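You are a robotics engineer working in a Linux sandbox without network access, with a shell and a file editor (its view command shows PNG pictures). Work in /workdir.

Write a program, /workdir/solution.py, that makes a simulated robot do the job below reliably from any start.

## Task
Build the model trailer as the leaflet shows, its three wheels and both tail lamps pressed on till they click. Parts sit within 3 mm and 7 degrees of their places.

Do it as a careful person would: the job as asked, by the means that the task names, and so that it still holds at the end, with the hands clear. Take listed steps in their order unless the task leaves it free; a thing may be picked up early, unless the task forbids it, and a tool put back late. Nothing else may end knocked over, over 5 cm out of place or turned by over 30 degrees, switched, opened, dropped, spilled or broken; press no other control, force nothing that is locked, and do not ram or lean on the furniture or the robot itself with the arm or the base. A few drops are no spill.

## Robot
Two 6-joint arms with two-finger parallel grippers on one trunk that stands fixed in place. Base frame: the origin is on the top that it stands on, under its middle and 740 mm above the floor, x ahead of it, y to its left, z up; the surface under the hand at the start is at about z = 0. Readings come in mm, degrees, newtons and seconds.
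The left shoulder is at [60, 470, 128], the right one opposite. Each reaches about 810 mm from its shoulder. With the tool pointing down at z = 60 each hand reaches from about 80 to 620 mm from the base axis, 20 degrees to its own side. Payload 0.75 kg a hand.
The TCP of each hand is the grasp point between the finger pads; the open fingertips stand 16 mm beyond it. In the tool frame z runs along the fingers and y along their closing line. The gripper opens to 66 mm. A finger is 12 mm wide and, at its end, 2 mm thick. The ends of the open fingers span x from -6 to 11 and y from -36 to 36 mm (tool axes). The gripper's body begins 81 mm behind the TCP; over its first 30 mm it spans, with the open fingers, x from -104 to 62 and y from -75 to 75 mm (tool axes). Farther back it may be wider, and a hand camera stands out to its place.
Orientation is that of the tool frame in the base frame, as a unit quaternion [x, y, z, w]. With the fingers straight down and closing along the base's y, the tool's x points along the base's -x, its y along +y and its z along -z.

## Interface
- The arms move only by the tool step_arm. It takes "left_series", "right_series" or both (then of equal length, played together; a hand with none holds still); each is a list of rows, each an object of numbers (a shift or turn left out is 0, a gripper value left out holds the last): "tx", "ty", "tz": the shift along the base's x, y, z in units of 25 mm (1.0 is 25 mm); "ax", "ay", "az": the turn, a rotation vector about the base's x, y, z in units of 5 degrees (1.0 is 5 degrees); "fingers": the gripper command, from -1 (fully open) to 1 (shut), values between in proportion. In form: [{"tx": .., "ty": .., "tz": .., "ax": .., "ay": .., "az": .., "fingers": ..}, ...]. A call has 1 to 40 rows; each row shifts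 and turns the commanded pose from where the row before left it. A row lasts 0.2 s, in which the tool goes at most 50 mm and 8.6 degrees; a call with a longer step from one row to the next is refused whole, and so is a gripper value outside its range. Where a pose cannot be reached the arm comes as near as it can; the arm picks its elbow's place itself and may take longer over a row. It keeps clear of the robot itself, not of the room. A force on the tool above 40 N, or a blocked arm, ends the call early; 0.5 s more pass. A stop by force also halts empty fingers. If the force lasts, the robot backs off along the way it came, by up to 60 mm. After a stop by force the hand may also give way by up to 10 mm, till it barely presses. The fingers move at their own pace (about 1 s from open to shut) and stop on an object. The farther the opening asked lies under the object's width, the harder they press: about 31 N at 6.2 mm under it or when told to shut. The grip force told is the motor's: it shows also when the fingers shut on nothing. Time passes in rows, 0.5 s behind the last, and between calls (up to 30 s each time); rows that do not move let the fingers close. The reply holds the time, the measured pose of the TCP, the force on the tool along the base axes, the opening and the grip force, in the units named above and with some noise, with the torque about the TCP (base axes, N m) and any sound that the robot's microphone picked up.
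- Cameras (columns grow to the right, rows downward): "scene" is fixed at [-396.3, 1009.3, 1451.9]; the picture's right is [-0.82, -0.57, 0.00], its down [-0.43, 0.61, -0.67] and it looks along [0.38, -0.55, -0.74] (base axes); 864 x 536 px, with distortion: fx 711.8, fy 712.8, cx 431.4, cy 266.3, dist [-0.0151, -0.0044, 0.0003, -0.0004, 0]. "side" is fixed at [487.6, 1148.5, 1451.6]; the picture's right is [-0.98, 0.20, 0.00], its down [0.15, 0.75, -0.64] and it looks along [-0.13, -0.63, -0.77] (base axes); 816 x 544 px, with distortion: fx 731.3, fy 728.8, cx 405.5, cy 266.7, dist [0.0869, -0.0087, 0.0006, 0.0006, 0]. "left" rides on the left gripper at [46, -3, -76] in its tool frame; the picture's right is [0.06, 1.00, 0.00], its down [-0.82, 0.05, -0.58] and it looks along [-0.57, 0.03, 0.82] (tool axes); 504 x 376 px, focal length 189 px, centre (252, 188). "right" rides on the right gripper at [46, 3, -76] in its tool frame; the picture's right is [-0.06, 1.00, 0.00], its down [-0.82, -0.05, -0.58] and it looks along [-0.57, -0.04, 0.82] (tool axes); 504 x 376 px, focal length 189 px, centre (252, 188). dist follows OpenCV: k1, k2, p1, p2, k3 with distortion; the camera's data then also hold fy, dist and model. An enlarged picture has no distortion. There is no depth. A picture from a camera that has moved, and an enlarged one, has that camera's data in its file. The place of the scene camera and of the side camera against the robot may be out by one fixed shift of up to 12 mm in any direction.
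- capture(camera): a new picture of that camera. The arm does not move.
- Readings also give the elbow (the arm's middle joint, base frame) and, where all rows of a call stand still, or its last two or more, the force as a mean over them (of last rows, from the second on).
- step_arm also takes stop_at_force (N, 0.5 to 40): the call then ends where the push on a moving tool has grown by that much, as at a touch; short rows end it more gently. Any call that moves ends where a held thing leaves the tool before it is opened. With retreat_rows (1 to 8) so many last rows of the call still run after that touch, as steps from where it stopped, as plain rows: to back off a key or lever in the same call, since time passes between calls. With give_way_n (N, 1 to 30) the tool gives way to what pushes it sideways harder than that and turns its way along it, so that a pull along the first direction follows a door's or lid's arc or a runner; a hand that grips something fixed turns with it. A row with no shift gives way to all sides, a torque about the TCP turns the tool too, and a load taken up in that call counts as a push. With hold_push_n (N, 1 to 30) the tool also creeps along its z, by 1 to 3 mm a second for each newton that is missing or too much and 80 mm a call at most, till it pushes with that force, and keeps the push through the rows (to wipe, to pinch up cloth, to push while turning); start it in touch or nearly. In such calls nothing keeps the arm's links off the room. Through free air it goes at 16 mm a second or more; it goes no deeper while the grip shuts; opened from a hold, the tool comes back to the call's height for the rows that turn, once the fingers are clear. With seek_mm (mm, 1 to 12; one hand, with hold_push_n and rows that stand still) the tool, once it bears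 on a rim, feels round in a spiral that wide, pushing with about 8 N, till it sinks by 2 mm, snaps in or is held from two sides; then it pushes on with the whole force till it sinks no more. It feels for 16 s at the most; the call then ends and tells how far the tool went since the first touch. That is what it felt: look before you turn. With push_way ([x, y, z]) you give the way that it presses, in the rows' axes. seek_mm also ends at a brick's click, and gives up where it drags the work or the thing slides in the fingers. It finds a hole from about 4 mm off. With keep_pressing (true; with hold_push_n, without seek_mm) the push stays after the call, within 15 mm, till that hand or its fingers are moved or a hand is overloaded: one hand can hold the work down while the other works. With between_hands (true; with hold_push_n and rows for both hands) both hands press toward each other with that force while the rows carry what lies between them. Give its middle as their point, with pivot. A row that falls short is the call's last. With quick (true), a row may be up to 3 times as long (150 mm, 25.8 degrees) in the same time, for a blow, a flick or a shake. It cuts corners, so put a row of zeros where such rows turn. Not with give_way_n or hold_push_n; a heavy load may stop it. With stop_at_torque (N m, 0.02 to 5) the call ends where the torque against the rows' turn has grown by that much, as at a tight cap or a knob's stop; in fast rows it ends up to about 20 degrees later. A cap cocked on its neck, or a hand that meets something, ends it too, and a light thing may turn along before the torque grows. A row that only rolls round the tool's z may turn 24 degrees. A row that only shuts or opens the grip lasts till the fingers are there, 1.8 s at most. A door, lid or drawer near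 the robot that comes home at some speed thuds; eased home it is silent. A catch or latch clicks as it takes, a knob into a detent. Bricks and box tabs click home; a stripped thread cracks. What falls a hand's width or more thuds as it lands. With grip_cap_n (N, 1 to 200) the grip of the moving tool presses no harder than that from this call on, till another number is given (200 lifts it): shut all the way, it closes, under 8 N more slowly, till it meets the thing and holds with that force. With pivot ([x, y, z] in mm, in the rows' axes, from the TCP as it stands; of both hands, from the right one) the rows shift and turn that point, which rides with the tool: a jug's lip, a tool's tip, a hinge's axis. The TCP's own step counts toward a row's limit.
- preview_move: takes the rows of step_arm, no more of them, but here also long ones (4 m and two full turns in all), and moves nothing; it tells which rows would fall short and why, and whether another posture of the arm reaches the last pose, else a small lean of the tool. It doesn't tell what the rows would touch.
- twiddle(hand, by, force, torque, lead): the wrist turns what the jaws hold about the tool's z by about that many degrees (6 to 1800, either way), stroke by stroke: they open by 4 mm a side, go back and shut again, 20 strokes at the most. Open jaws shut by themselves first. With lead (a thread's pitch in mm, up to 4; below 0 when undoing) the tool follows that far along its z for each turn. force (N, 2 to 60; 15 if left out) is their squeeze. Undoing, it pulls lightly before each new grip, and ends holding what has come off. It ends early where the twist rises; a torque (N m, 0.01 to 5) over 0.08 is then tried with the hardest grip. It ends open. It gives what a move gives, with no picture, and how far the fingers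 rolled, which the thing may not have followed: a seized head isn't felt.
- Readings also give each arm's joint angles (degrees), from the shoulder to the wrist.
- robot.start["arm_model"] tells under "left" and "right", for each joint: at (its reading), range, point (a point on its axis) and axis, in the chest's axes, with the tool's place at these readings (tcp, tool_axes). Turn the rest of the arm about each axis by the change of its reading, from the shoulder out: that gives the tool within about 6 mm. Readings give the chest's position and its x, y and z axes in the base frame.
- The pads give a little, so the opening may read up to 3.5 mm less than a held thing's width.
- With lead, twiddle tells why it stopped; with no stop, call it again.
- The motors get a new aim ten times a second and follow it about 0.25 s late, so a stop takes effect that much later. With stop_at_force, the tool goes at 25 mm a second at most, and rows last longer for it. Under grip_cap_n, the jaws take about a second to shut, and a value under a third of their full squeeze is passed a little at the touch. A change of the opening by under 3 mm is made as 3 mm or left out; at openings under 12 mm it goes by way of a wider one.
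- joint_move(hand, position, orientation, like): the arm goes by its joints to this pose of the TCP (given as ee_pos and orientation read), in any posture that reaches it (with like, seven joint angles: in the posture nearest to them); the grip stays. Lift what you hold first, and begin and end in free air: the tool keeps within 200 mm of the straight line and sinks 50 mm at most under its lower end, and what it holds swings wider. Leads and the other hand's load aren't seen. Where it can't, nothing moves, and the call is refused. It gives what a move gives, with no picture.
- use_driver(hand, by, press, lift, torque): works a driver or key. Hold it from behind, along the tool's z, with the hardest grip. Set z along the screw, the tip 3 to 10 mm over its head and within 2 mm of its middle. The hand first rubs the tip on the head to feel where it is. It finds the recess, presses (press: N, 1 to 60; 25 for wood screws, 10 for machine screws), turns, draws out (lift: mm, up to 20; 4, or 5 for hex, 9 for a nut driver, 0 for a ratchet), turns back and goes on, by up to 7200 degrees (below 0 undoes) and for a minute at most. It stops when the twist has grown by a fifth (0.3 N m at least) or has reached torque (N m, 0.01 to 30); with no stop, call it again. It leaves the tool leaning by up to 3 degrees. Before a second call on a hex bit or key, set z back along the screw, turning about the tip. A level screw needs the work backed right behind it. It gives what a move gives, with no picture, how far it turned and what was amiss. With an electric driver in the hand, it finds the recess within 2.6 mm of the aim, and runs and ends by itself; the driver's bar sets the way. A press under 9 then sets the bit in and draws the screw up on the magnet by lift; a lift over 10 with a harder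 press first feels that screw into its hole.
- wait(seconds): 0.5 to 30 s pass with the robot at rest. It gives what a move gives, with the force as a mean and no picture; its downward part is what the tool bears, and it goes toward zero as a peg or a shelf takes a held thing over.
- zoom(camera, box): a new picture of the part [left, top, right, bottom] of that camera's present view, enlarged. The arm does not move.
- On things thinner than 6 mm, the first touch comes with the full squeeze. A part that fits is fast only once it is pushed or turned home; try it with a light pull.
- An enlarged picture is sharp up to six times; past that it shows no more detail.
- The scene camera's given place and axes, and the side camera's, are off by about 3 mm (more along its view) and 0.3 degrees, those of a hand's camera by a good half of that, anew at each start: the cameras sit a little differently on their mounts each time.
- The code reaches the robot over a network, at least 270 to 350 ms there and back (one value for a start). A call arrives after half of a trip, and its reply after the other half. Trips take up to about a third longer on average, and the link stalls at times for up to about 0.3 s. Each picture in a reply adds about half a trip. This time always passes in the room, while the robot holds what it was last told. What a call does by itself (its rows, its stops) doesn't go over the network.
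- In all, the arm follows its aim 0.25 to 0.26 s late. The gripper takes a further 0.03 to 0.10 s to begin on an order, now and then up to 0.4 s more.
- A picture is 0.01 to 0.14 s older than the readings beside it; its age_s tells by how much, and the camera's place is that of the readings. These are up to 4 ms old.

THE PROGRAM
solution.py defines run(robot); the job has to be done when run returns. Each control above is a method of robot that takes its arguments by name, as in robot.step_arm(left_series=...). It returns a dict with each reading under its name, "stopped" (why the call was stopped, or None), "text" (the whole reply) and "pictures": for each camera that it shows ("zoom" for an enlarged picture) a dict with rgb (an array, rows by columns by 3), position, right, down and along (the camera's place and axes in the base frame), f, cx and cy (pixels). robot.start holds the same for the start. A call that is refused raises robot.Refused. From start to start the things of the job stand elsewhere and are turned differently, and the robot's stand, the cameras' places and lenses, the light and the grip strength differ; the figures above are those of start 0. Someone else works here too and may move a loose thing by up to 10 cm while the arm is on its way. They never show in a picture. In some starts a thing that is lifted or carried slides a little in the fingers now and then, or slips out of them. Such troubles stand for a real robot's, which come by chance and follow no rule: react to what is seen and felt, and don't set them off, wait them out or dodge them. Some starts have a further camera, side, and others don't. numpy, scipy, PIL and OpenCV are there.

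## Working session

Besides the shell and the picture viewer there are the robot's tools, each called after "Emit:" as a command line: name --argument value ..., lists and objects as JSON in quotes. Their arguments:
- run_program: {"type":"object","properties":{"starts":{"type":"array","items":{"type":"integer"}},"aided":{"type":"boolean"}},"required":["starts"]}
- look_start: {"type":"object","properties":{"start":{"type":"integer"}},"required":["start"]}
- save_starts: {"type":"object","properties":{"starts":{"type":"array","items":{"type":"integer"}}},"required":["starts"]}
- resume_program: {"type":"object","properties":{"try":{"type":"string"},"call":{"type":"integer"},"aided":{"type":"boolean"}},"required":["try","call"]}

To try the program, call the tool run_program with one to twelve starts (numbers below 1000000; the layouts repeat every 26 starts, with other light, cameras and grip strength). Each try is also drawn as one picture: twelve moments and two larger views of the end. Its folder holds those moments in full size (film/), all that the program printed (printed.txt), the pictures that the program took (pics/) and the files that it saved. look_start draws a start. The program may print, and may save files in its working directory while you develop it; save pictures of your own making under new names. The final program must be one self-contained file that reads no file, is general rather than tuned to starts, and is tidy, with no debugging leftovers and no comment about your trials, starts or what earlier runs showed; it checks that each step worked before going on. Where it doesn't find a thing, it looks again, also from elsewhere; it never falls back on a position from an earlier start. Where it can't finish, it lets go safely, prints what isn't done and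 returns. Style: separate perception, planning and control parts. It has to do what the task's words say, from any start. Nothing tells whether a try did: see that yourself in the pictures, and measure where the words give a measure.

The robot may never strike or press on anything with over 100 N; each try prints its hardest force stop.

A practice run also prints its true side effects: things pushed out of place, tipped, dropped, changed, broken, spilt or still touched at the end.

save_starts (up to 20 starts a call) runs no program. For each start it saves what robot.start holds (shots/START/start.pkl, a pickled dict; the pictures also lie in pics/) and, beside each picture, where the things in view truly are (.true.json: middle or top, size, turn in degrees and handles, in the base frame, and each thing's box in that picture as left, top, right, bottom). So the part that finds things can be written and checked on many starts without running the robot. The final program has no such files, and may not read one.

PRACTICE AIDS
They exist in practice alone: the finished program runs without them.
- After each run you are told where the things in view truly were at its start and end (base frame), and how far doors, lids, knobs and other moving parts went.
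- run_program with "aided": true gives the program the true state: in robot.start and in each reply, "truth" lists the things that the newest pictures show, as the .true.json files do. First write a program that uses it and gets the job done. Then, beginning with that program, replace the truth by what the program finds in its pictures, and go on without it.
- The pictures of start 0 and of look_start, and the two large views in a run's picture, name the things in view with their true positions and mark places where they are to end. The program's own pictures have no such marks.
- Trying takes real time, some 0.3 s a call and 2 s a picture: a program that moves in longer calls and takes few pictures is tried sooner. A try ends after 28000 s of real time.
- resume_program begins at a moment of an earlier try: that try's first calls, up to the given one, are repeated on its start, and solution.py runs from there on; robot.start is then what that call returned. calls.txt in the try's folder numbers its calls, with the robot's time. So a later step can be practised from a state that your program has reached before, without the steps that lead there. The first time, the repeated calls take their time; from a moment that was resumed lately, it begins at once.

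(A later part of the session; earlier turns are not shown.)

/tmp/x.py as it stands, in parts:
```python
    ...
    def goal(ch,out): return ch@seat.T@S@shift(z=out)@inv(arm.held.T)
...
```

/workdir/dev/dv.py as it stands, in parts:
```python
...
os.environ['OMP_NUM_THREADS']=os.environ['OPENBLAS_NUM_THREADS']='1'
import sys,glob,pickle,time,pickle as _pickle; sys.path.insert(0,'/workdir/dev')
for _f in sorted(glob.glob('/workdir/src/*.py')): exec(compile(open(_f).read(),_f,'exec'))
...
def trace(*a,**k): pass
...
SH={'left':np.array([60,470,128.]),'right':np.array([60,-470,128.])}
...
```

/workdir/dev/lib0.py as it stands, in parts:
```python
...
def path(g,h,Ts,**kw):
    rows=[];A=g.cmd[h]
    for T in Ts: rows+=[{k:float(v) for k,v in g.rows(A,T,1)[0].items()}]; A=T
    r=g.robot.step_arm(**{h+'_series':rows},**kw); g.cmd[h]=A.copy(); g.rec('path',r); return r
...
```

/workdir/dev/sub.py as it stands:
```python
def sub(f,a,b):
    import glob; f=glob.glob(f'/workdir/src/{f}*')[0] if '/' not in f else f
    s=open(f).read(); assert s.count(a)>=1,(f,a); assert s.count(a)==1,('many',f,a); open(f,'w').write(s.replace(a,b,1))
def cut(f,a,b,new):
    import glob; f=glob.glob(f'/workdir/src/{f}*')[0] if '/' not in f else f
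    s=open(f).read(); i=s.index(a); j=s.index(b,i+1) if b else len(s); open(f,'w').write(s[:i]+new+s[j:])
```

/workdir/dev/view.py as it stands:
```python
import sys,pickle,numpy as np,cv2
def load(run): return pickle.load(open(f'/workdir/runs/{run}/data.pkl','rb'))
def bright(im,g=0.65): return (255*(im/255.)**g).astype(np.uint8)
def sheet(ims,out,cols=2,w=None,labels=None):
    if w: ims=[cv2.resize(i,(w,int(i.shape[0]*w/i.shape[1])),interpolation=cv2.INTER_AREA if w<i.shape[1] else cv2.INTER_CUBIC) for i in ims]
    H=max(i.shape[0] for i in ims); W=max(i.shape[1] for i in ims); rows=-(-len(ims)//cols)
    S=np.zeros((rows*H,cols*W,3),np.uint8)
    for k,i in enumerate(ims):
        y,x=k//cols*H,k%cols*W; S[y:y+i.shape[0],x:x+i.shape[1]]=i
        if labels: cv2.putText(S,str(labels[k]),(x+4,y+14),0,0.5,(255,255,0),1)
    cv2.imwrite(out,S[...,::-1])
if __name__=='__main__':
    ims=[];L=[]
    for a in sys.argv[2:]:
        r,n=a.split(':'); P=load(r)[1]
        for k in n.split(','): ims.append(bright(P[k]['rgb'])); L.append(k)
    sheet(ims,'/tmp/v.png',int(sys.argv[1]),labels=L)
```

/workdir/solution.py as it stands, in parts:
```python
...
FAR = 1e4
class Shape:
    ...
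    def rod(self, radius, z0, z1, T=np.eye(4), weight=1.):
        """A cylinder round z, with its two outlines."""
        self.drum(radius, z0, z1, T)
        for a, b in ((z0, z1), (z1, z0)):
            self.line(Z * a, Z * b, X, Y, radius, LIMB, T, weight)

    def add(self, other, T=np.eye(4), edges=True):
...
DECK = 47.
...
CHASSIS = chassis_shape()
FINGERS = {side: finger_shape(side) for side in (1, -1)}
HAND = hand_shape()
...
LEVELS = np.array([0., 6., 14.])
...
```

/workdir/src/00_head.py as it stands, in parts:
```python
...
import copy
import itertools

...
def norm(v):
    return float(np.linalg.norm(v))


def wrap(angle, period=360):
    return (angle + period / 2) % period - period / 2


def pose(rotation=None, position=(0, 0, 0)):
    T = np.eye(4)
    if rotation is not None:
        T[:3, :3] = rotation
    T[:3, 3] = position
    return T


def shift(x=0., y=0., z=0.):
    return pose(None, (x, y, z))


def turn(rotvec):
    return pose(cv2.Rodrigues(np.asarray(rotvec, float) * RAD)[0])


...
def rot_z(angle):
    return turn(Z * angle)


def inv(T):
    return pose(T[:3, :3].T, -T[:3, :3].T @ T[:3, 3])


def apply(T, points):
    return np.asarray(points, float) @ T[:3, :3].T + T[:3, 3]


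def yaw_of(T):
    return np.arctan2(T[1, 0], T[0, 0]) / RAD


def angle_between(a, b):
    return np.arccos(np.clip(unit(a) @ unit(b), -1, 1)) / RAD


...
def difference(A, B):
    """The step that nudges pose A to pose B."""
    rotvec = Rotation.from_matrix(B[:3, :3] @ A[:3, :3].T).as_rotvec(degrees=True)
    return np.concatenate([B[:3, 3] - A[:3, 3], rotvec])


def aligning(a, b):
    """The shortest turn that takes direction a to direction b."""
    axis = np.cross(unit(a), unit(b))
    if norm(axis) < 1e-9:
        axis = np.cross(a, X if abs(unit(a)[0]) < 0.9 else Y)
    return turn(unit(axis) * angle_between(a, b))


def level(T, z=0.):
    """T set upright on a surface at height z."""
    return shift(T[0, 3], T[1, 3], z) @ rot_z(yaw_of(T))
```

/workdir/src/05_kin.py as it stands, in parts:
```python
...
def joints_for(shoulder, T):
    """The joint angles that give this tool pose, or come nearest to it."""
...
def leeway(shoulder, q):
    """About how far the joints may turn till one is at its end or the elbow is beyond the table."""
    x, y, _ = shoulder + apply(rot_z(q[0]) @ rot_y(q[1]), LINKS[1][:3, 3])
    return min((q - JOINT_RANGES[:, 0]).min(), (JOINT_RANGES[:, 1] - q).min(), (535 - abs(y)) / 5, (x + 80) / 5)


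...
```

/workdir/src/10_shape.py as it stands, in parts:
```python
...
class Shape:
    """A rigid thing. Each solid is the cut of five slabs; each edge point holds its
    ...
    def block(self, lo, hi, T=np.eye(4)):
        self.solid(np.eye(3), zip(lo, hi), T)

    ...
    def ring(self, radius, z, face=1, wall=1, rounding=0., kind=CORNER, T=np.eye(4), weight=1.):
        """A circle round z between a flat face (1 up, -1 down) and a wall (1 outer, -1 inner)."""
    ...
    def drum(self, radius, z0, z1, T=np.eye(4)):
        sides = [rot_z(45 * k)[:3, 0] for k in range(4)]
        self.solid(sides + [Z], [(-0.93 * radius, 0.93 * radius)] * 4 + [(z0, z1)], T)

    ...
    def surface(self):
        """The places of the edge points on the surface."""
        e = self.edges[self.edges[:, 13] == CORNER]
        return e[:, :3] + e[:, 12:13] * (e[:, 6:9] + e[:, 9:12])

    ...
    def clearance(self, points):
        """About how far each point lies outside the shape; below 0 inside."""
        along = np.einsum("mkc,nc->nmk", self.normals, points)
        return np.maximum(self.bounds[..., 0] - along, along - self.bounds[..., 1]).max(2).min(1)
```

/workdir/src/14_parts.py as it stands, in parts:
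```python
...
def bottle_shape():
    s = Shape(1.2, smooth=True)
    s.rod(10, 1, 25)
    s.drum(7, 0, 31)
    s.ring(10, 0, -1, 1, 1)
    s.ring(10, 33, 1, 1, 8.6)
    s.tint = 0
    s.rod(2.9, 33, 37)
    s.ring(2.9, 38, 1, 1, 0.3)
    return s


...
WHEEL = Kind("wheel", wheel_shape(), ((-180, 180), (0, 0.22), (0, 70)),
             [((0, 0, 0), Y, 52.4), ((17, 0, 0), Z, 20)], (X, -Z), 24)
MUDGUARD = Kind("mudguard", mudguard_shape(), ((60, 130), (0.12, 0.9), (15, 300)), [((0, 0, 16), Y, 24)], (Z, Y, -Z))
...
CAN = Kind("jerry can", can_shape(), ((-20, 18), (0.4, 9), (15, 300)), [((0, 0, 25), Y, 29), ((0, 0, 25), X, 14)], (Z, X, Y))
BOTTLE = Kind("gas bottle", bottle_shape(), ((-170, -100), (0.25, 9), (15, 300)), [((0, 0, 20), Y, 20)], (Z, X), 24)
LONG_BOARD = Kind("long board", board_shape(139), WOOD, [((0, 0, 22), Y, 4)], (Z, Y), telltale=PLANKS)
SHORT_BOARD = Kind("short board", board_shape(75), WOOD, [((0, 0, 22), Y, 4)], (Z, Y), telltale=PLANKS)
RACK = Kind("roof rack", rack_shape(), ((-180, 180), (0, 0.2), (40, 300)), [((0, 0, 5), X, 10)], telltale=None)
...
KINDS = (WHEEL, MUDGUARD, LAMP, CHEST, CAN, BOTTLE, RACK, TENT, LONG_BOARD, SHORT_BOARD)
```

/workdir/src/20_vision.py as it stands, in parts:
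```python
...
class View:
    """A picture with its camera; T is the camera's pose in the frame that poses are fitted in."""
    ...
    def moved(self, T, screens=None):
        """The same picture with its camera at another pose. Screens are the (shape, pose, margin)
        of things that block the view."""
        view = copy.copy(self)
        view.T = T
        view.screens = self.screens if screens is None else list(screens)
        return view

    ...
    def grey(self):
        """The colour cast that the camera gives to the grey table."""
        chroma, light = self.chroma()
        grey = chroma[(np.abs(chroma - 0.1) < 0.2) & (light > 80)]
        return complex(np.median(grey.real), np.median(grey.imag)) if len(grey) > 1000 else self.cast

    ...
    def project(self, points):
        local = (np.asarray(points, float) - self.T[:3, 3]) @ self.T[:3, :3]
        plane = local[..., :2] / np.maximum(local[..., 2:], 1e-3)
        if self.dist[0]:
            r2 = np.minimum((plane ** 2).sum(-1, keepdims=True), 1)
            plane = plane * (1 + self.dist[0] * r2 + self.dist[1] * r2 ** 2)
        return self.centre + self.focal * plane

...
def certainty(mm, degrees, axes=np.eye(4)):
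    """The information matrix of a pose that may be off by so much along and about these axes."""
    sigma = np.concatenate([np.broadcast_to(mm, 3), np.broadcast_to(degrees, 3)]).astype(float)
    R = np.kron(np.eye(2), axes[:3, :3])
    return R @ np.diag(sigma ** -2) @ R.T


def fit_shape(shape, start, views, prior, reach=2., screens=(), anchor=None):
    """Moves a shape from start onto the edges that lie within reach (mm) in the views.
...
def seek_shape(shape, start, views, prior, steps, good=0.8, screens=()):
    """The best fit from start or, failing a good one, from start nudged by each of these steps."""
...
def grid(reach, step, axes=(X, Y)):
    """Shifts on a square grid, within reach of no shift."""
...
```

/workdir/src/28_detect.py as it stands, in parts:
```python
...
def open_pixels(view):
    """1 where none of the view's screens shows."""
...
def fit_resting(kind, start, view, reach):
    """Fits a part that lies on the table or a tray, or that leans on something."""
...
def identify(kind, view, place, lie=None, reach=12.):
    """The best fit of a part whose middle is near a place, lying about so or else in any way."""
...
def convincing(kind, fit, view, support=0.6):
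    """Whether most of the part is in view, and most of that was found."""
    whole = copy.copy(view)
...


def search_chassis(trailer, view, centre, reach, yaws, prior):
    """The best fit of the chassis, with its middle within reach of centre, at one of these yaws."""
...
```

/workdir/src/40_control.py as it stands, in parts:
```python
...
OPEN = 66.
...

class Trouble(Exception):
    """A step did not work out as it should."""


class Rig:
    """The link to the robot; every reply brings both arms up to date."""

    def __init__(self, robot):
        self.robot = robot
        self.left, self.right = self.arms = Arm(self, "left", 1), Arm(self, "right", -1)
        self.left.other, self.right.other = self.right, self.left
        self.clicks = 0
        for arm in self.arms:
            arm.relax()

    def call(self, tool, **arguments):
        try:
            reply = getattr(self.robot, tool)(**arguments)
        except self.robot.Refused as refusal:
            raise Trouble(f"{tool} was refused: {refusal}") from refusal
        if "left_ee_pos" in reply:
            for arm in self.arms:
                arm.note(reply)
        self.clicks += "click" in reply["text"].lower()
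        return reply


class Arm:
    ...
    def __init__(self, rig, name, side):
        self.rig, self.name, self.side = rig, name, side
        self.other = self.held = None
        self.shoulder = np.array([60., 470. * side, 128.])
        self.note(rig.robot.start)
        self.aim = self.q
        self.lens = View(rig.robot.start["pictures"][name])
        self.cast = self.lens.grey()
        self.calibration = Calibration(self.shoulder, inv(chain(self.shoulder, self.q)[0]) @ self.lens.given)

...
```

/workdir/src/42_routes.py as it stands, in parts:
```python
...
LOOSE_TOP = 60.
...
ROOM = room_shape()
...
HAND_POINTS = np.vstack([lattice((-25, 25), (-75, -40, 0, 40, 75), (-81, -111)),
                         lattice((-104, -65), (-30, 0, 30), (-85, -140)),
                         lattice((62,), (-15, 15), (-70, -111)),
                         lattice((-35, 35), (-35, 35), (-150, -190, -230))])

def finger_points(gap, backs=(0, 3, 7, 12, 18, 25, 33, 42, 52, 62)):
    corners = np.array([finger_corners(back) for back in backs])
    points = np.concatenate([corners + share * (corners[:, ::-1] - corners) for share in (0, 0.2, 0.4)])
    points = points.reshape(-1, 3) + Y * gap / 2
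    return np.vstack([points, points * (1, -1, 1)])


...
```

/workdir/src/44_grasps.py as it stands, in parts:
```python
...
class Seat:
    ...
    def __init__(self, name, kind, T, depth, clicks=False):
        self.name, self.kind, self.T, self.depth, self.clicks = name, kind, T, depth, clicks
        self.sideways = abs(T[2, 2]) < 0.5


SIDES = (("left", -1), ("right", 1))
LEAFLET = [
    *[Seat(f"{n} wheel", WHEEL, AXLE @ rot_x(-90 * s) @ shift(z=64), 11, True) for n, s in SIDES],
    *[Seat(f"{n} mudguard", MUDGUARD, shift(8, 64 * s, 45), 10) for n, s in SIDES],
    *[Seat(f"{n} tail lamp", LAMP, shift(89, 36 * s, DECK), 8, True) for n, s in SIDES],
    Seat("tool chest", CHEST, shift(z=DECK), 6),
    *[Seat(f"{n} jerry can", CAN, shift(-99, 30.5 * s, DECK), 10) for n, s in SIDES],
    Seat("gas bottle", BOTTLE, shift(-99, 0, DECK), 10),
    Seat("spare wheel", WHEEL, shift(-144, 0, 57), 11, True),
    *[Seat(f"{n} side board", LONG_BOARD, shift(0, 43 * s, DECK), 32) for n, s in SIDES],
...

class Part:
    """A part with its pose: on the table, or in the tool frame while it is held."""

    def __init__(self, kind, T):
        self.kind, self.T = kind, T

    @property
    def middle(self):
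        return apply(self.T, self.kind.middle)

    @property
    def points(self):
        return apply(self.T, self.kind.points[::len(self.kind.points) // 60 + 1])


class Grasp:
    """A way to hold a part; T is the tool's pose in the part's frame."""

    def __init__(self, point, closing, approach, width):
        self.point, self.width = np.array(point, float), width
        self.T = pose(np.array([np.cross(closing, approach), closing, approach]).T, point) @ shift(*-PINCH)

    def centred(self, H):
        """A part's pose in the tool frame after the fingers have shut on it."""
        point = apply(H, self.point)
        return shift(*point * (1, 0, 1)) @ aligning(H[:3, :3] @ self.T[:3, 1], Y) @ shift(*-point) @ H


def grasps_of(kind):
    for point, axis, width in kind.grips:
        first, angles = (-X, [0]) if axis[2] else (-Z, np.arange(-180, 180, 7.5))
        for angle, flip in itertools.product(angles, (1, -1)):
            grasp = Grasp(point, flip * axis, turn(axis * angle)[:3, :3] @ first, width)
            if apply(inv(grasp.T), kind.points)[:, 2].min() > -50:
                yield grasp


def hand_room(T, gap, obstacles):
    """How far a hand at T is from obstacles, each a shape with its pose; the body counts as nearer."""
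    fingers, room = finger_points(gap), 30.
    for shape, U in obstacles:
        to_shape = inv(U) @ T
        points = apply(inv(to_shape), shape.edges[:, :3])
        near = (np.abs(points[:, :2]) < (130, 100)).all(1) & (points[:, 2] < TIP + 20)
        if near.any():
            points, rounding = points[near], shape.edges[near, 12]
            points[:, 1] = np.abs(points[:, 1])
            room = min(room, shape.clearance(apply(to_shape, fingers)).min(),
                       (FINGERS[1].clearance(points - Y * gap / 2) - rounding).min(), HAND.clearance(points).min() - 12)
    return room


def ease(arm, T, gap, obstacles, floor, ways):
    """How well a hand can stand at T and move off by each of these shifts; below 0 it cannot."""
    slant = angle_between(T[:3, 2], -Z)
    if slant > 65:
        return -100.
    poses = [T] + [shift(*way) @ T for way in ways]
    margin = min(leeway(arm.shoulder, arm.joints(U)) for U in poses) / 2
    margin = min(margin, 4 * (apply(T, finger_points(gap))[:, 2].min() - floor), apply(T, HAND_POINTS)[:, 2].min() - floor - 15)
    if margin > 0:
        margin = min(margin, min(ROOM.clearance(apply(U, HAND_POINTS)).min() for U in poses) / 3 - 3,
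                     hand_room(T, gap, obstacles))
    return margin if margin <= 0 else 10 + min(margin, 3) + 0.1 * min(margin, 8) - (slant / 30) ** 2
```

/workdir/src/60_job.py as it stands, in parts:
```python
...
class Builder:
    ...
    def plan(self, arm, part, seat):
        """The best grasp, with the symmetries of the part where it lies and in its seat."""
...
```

```bash
cd /workdir; cat > /tmp/e.py <<'E'
import sys; sys.path.insert(0,'/workdir/dev')
from sub import *
sub('14','''    s.rod(10, 1, 25)
    s.drum(7, 0, 31)
    s.ring(10, 0, -1, 1, 1)
    s.ring(10, 33, 1, 1, 8.6)
    s.tint = 0
''','''    s.rod(10, 0, 25)
    s.drum(7, 0, 31)
    s.ring(10, 33, 1, 1, 8.6)
    s.tint = ANY
    s.ring(10, 0, -1, 1, 1, weight=0.5)
''')
sub('14','''bottle_shape(), ((-170, -100), (0.25, 9), (15, 300)), [((0, 0, 20), Y, 20)], (Z, X), 24)''','''bottle_shape(), ((-180, -60), (0.1, 9), (15, 300)), [((0, 0, 20), Y, 20)], (Z, X), 24,
              ((-170, -100), (0.3, 9), (15, 300)))''')
cut('44','class Part:','class Grasp:','')
cut('44','def ease(',None,'''def ease(arm, T, gap, obstacles, floor, ways):
    """How well a hand can stand at T and move off by each of these shifts; below 0 it cannot."""
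    slant = angle_between(T[:3, 2], -Z)
    if slant > 65:
        return -100.
    poses = [T] + [shift(*way) @ T for way in ways]
    joints = [arm.joints(U) for U in poses]
    margin = min(leeway(arm.shoulder, q) for q in joints) / 2
    margin = min(margin, 4 * (apply(T, finger_points(gap))[:, 2].min() - floor), apply(T, HAND_POINTS)[:, 2].min() - floor - 15)
    if margin > 0:
        margin = min(margin, min(ROOM.clearance(apply(U, HAND_POINTS)).min() for U in poses) / 3 - 3,
                     hand_room(T, gap, obstacles))
    strain = (slant / 30) ** 2 + (max(0, 60 - joints[0][2]) / 18) ** 2 + (joints[0][5] / 130) ** 2
    return margin if margin <= 0 else 12 + min(margin, 3) + 0.1 * min(margin, 8) - strain


def pick_opening(grasp):
    return min(OPEN, grasp.width + 9)


def drop_opening(grasp):
    return grasp.width + 4


class Plan:
    """Which arm takes a part with which grasp, and the poses of the part before and after; each
    is the one among the part's symmetries that suits the grasp."""

    def __init__(self, score, arm, grasp, source, target):
        self.score, self.arm, self.grasp, self.source, self.target = score, arm, grasp, source, target


def ways_to_pick(scene, arm, part):
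    """Each grasp with which this arm can take a part up, with its ease and the part's pose."""
    obstacles = scene.obstacles(part.middle, part)
    floor = min(part.points[:, 2].min(), LEVELS[1])
    ways = []
    for grasp in GRASPS[part.kind]:
        for S in part.kind.symmetries:
            T = part.T @ S @ grasp.T
            ways.append((ease(arm, T, pick_opening(grasp), obstacles, floor, [-40 * T[:3, 2], 30 * Z]), grasp, part.T @ S))
    return list({way[1]: way for way in sorted(ways, key=lambda way: way[0]) if way[0] > 0}.values())


def way_to_put(scene, arm, kind, grasp, target, depth, but=None):
    """The ease of sliding a part over this depth to a target, and the part's best pose there."""
    obstacles = scene.obstacles(target[:3, 3], but)
    out = target[:3, 2] * (depth + 8) if depth else 10 * Z
    return max(((ease(arm, target @ S @ grasp.T, drop_opening(grasp), obstacles, 0, [out, out + 20 * Z]), target @ S)
                for S in kind.symmetries), key=lambda way: way[0])


def plan_move(scene, part, targets, depth=0):
    """The best plan to take a part to one of these targets with one grasp, if there is any."""
    plans = []
    for arm in scene.arms:
        for score, grasp, source in ways_to_pick(scene, arm, part):
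            for target in targets:
                more, best = way_to_put(scene, arm, part.kind, grasp, target, depth, part)
                if more > 0:
                    plans.append(Plan(score + 1.5 * more, arm, grasp, source, best))
    return max(plans, key=lambda plan: plan.score, default=None)


# =============================================================================
# Planning: bringing the chassis to where both arms reach all of it
# =============================================================================

WORK_POSE = shift(235, 22) @ rot_z(180)
HULL = Shape()
for corner, opposite in (((-114, -48), (96, 48)), ((-38, -76), (54, 76)), ((-210, -10), (-114, 10))):
    HULL.block((*corner, -FAR), (*opposite, FAR))
HULL_CORNERS = np.array([(-210, 0, 45), (96, 48, 45), (96, -48, 45), (96, 0, 45), (-114, 48, 45), (-114, -48, 45)])
CHASSIS_GRIPS = [((0, 0, 52.7), X, 51), ((0, 0, 52.7), Y, 35)]


def chassis_room(poses, points):
    """How near the chassis comes to these points or to the room at any of these poses."""
    return min(min(HULL.clearance(apply(inv(T), points)).min(), ROOM.clearance(apply(T, HULL_CORNERS)).min())
               for T in poses)


def chassis_paths(start, goal, points):
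    """Ways for the chassis, best first, each with its room: to a pivot, round it, and to the goal."""
    first, last = (apply(T, CHASSIS_MIDDLE)[:2] for T in (start, goal))
    yaw, swing = yaw_of(start), wrap(yaw_of(goal) - yaw_of(start))
    keys = [[(*first, 0), (*last, swing)]]
    for pivot, angle in itertools.product(grid(60, 20)[:, :2] + (285, 0), (swing, swing - 360 * np.sign(swing))):
        keys.append([(*first, 0), (*pivot, 0), (*pivot, angle), (*last, angle)])
    paths = []
    for key in np.array(keys):
        legs = [np.linspace(a, b, int((np.abs(b - a) / (12, 12, 5)).max()) + 2)[1:] for a, b in zip(key, key[1:])]
        poses = [shift(x, y) @ rot_z(yaw + angle) @ shift(*-CHASSIS_MIDDLE[:2]) for x, y, angle in np.vstack(legs)]
        paths.append((chassis_room(poses, points), poses))
    return sorted(paths, key=lambda p: 0.1 * len(p[1]) - min(p[0], 20))


def plan_chassis_move(scene, goal):
    """The arm, the grasp and the poses that bring the chassis as far toward the goal as one grip can."""
    points = np.vstack([(FAR, 0, 0)] + [part.points[::3] for part in scene.loose if abs(part.middle[1]) < 300])
    options = []
    for rank, (room, poses) in enumerate(chassis_paths(scene.chassis, goal, points)[:6]):
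        lifted = [shift(z=10 if room > 5 else LOOSE_TOP + 8) @ T for T in [scene.chassis] + poses]
        for arm, grasp in itertools.product(scene.arms, grasps_at(CHASSIS_GRIPS, (-15, 0, 15))):
            score = ease(arm, scene.chassis @ grasp.T, pick_opening(grasp), [(scene.trailer, shift(z=-3) @ scene.chassis)], 0, [45 * Z])
            count = len(list(itertools.takewhile(lambda T: leeway(arm.shoulder, arm.joints(T @ grasp.T)) > 1, lifted)))
            if score > 0 and count > 1:
                options.append((40 * count / len(lifted) + score + grasp.width / 8 - rank, arm, grasp, lifted[:count]))
    return max(options, key=lambda option: option[0])[1:] if options else None


''')
cut('44','def grasps_of(','def hand_room','''def grasps_at(grips, angles):
    """The grasps at these grips, from above and turned by these angles about the closing axis."""
    for point, axis, width in grips:
        for angle, flip in itertools.product([0] if axis[2] else angles, (1, -1)):
            yield Grasp(point, flip * axis, -X if axis[2] else turn(axis * angle)[:3, :3] @ -Z, width)


GRASPS = {kind: [grasp for grasp in grasps_at(kind.grips, np.arange(-180, 180, 7.5))
                 if apply(inv(grasp.T), kind.points)[:, 2].min() > -50] for kind in KINDS}


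''')
sub('44','''    fingers, room = finger_points(gap), 30.''','''    fingers, room = finger_points(gap), 30.''')
sub('42','''def finger_points(gap, backs''','''@functools.lru_cache(64)
def finger_points(gap, backs''')
sub('00','import itertools','import functools\nimport itertools')
E
python /tmp/e.py
cat > src/30_eyes.py <<'E'
# =============================================================================
# Perception: keeping track of the chassis and the parts with the hand cameras
# =============================================================================

class Trouble(Exception):
    """A step did not work out as it should."""


class Part:
    """A part with its pose: on the table, or in the tool frame while it is held."""

    def __init__(self, kind, T, grasp=None):
        self.kind, self.T, self.grasp = kind, T, grasp

    @property
    def middle(self):
        return apply(self.T, self.kind.middle)

    @property
    def points(self):
        return apply(self.T, self.kind.points[::len(self.kind.points) // 60 + 1])


def hand_screens(tool, gap):
    """The parts of a hand that may stand between a camera and a thing."""
    return [(FINGERS[side], tool @ shift(0, side * gap / 2), 1.2) for side in FINGERS] + [(HAND, tool, 2)]


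def look(arm, points, margin=0., screens=()):
    """An enlarged picture of the hand camera that holds these points and a margin (mm) round them."""
    camera = arm.lens.moved(arm.tool @ arm.calibration.mount)
    size = np.array([camera.width, camera.height], float)
    around = np.reshape(points, (-1, 1, 3)) + margin * grid(1, 1, camera.T[:3, :2].T)
    pixels = np.clip(camera.project(around.reshape(-1, 3)), 0, size)
    half = size * np.clip(((np.ptp(pixels, axis=0) + 12) / size).max(), 1 / 6, 1) / 2
    middle = np.clip((pixels.min(0) + pixels.max(0)) / 2, half, size - half)
    box = np.round(np.concatenate([middle - half, middle + half])).tolist()
    view = View(arm.rig.call("zoom", camera=arm.name, box=box)["pictures"]["zoom"], arm.cast)
    arm.q = joints_for(arm.shoulder, view.given @ inv(arm.calibration.given_mount))
    hands = hand_screens(arm.tool, arm.gap) + hand_screens(arm.other.tool, arm.other.gap)
    return view.moved(arm.tool @ arm.calibration.mount, hands + list(screens))


ON_TABLE = certainty((20, 20, 2), (0.4, 0.4, 10))


class Scene:
    """What is known of the things on the table: the trailer as built so far, and the loose parts."""

    def __init__(self, arms):
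        self.arms = arms
        self.chassis = None
        self.trailer = CHASSIS
        self.mounted = {}
        self.loose = []

    def mount(self, seat, T):
        """Notes a part as sitting at T in the chassis frame, or with None as gone from its seat."""
        self.mounted = {s: U for s, U in {**self.mounted, seat: T}.items() if U is not None}
        self.trailer = Shape().add(CHASSIS)
        for s, U in self.mounted.items():
            self.trailer.add(s.kind.shape, U, s.kind is RACK)

    def obstacles(self, near, but=None):
        parts = [(p.kind.shape, p.T) for p in self.loose if p is not but and norm(p.middle - near) < 130 + p.kind.radius]
        return parts + [(self.trailer, self.chassis)]

    def screens(self, near, but=None):
        return [(shape, T, 0.5) for shape, T in self.obstacles(near, but)] + self.held_screens()

    def held_screens(self):
        return [(arm.held.kind.shape, arm.tool @ arm.held.T, 1.5) for arm in self.arms if arm.held]

    def chassis_points(self):
        return apply(self.chassis, CHASSIS.surface()[::20])

    def track_chassis(self, arm):
        """Finds the chassis anew in a picture of this arm."""
        view = look(arm, self.chassis_points(), 5, self.held_screens())
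        fit = fit_shape(self.trailer, self.chassis, [view], ON_TABLE, 6)
        centre, yaw = apply(self.chassis, CHASSIS_MIDDLE), yaw_of(self.chassis)
        for reach, swing in ((25, 9), (130, 60)):
            if fit.support < 0.74:
                if reach > 50:
                    view = look(arm, centre + grid(220, 110), 0, self.held_screens())
                found = search_chassis(self.trailer, view, centre, reach, yaw + np.arange(-swing, swing + 1, 3), ON_TABLE)
                fit = max(fit, found, key=lambda f: f.score)
        trace("track", arm.name, fit.support, fit.count, difference(self.chassis, fit.T), view=view, items=[(self.trailer, fit.T)])
        if fit.support < 0.62 or fit.count < 60:
            raise Trouble("the chassis was not seen")
        self.chassis = level(fit.T)
        return fit.T

    def spot(self, arm, points, wanted):
        """Adds the loose parts that this arm's camera shows round these points, up to so many of each kind."""
        def known():
            return [(p.kind.shape, p.T, 0.5) for p in self.loose] + [(self.trailer, self.chassis, 0.), (ROOM, np.eye(4), 0.)]

        view = look(arm, points, 0, known())
        free = open_pixels(view)
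        for kind, count in wanted.items():
            for place, lie in (blob_places if kind.shape.telltale else outline_places)(kind, view, free) if count else ():
                if not count or any(p.kind.shape.clearance(apply(inv(p.T), [place]))[0] < 3 for p in self.loose):
                    continue
                close = look(arm, place, 0.8 * kind.radius + 12, known())
                fit = identify(kind, close, place, lie)
                good = convincing(kind, fit, close)
                trace("found" if good else "nofind", kind.name, fit.support, apply(fit.T, kind.middle), fit.T[2, :3], view=close, items=[(kind.shape, fit.T)])
                if good:
                    self.loose.append(Part(kind, fit.T))
                    count -= 1
        trace("survey", arm.name, view=view)

    def refit(self, arm, part):
        """Fits a loose part anew from close by; one that is not there is forgotten."""
        view = look(arm, part.points, 8, self.screens(part.middle, part))
        fit = fit_resting(part.kind, part.T, view, 6)
        if fit.support < 0.7:
            fit = max(fit, identify(part.kind, view, part.middle, part.T), key=lambda f: f.score)
        trace("refit", part.kind.name, fit.support, difference(part.T, fit.T), view=view, items=[(part.kind.shape, fit.T)])
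        if fit.support < 0.55:
            self.loose.remove(part)
            raise Trouble(f"the {part.kind.name} is not where it was seen")
        part.T = fit.T

    def register(self, arm, seat, points):
        """A close picture of these points, with its camera placed in the chassis frame."""
        around = apply(self.chassis, seat.T[:3, 3] * (0.7, 0.4, 0) + grid(80, 80) + DECK * Z)
        views = [look(arm, around, 10), look(arm, points, 8)]
        steps = np.pad(grid(9, 6), ((0, 0), (0, 3)))
        fit = seek_shape(self.trailer, arm.outlook @ self.chassis, views, ON_TABLE, steps, 0.76, self.held_screens())
        if fit.support < 0.55:
            trace("register failed", arm.name, fit.support, fit.count, views=views, items=[(self.trailer, fit.T)])
            raise Trouble("the chassis was not seen")
        to_chassis = inv(fit.T)
        screens = [(shape, to_chassis @ T, grow) for shape, T, grow in views[1].screens]
        return views[1].moved(to_chassis @ views[1].T, screens + [(self.trailer, np.eye(4), 0.)]), fit

    def stereo(self, arm, seat, points):
        """Views of these points from both hands in the chassis frame, and the chassis as this arm sees it."""
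        (far, by_other), (near, by_own) = (self.register(a, seat, points) for a in (arm.other, arm))
        self.note = (np.array([by_other.support, by_own.support]), "moved", difference(arm.other.outlook @ self.chassis, by_other.T)[[0, 1, 5]], "cams", difference(by_other.T, by_own.T)[[0, 1, 2, 5]])
        self.chassis = level(by_own.T)
        arm.outlook, arm.other.outlook = by_own.T @ inv(self.chassis), by_other.T @ inv(self.chassis)
        return [far, near], by_own.T

    def gauge(self, arm, seat):
        """Measures how the arm holds its part, near its seat; gives the chassis as this arm sees it."""
        held = arm.held
        views, chassis = self.stereo(arm, seat, np.vstack([apply(arm.tool, held.points), apply(self.chassis, seat.T[:3, 3])]))
        tool = inv(chassis) @ arm.tool
        pinch = apply(tool @ held.T, held.grasp.point)
        slips = [difference(tool @ held.T, shift(*pinch + way) @ turn(angle * tool[:3, 1]) @ shift(*-pinch) @ tool @ held.T)
                 for angle in (0, -12, 12, -28, 28) for way in grid(7, 7, (tool[:3, 0], tool[:3, 2]))]
        prior = certainty((3, 1, 3), (0.8, 5, 0.8), tool)
        fit = seek_shape(held.kind.shape, tool @ held.T, views, prior, slips, 0.74)
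        trace("gauge", fit.support, "off", seat.offset(fit.T), "inhand", difference(held.T, inv(tool) @ fit.T), *self.note,
              views=views, items=[(self.trailer, np.eye(4)), (held.kind.shape, fit.T)], dump=(tool, held.T))
        if fit.support < 0.45:
            raise Trouble(f"the {held.kind.name} was not seen in the fingers")
        held.T = inv(tool) @ fit.T
        return chassis

    def inspect(self, arm, seat, T):
        """The fit, in the chassis frame, of a part that was let go at T near its seat."""
        views, _ = self.stereo(arm, seat, apply(self.chassis @ T, seat.kind.points))
        steps = np.pad(grid(5, 5, (X, Y, Z)), ((0, 0), (0, 3)))
        fit = seek_shape(seat.kind.shape, T, views, certainty(3, 3), steps, 0.74)
        trace("inspect", seat.name, fit.support, "off", seat.offset(fit.T), *self.note, views=views, items=[(self.trailer, np.eye(4)), (seat.kind.shape, fit.T)])
        return fit


E
cat > /tmp/e.py <<'E'
import sys; sys.path.insert(0,'/workdir/dev')
from sub import *
cut('40','class Trouble','class Rig','')
sub('40','''        self.cast = self.lens.grey()
''','''        self.cast, self.outlook = self.lens.grey(), np.eye(4)
''')
sub('44','''        self.sideways = abs(T[2, 2]) < 0.5
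''','''        self.sideways = abs(T[2, 2]) < 0.5

    def nearest(self, T):
        """The seated pose that a part at T comes to with the least turn."""
        if self.kind.round:
            return pose((aligning(T[:3, 2], self.T[:3, 2]) @ T)[:3, :3], self.T[:3, 3])
        return min((self.T @ S for S in self.kind.symmetries), key=lambda U: norm(difference(U, T)[3:]))

    def offset(self, T):
        """How far a part at T is shifted and turned off its seat, in the seat's axes."""
        return (difference(self.nearest(T), T).reshape(2, 3) @ self.T[:3, :3]).ravel()
''')
E
python /tmp/e.py; cat > /tmp/a.py <<'E'
exec(open('/workdir/dev/dv.py').read())
class A: pass
arms=[]
for h in ('left','right'):
    a=A(); a.name=h; a.shoulder=SH[h]; a.joints=lambda T,s=SH[h]: joints_for(s,T); a.held=None; arms.append(a)
def table(W):
    sc=Scene(arms); sc.chassis=W; out=[]
    for seat in LEAFLET:
        arm=arms[0] if seat.kind in (WHEEL,MUDGUARD,LONG_BOARD,SHORT_BOARD) else arms[1]
        gs=[g for g in GRASPS[seat.kind] if seat.name!='spare wheel' or 35<angle_between(g.T[:3,2],-Z)<55]
        e,T,g=max(((*way_to_put(sc,arm,seat.kind,g,W@seat.T,seat.depth),g) for g in gs),key=lambda x:x[0])
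        out.append('%.0f/%.0f/%.0f'%(e,arm.joints(T@g.T)[2],angle_between((T@g.T)[:3,2],-Z))); sc.mount(seat,seat.T)
    return out
print([s.name for s in LEAFLET])
for x,y,w in ((235,22,180),(220,22,180),(235,22,165),(235,30,195),(250,15,150)):
    t=time.time(); print((x,y,w),*table(shift(x,y)@rot_z(w)),'%.1fs'%(time.time()-t))
E
python /tmp/a.py
```

```text
['left wheel', 'right wheel', 'left mudguard', 'right mudguard', 'left tail lamp', 'right tail lamp', 'tool chest', 'left jerry can', 'right jerry can', 'gas bottle', 'spare wheel', 'left side board', 'right side board', 'front end board', 'rear end board', 'roof rack', 'tent case']
(235, 22, 180) 13/130/49 12/50/47 15/97/0 15/57/0 12/61/8 12/86/8 15/63/0 15/65/23 16/56/0 15/56/8 14/60/38 15/90/0 15/64/0 15/66/0 16/84/0 16/60/0 15/59/0 10.9s
(220, 22, 180) 13/130/49 12/50/47 15/99/0 15/59/0 12/62/8 12/87/8 15/65/0 15/68/23 16/60/0 15/60/8 14/65/38 15/92/0 15/66/0 15/69/0 16/85/0 16/62/0 15/61/0 11.5s
(235, 22, 165) 13/135/49 -0/109/41 15/95/0 15/61/0 13/44/15 12/77/8 15/63/0 15/75/23 15/68/0 15/55/0 13/79/38 15/88/0 15/65/0 15/60/0 16/90/0 16/60/0 15/59/0 11.2s
(235, 30, 195) 13/122/49 -0/106/56 15/99/8 15/58/0 12/74/15 12/95/15 15/60/0 14/48/23 15/59/15 15/54/15 14/73/38 15/93/0 15/66/0 15/75/0 16/81/0 16/57/0 15/55/0 9.7s
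(250, 15, 150) 12/69/52 -0/112/47 15/88/0 15/61/0 11/41/8 14/63/15 15/64/0 15/52/0 15/77/0 15/65/0 14/74/38 15/82/0 15/63/0 15/55/8 16/91/0 16/61/0 15/60/0 10.9s
```

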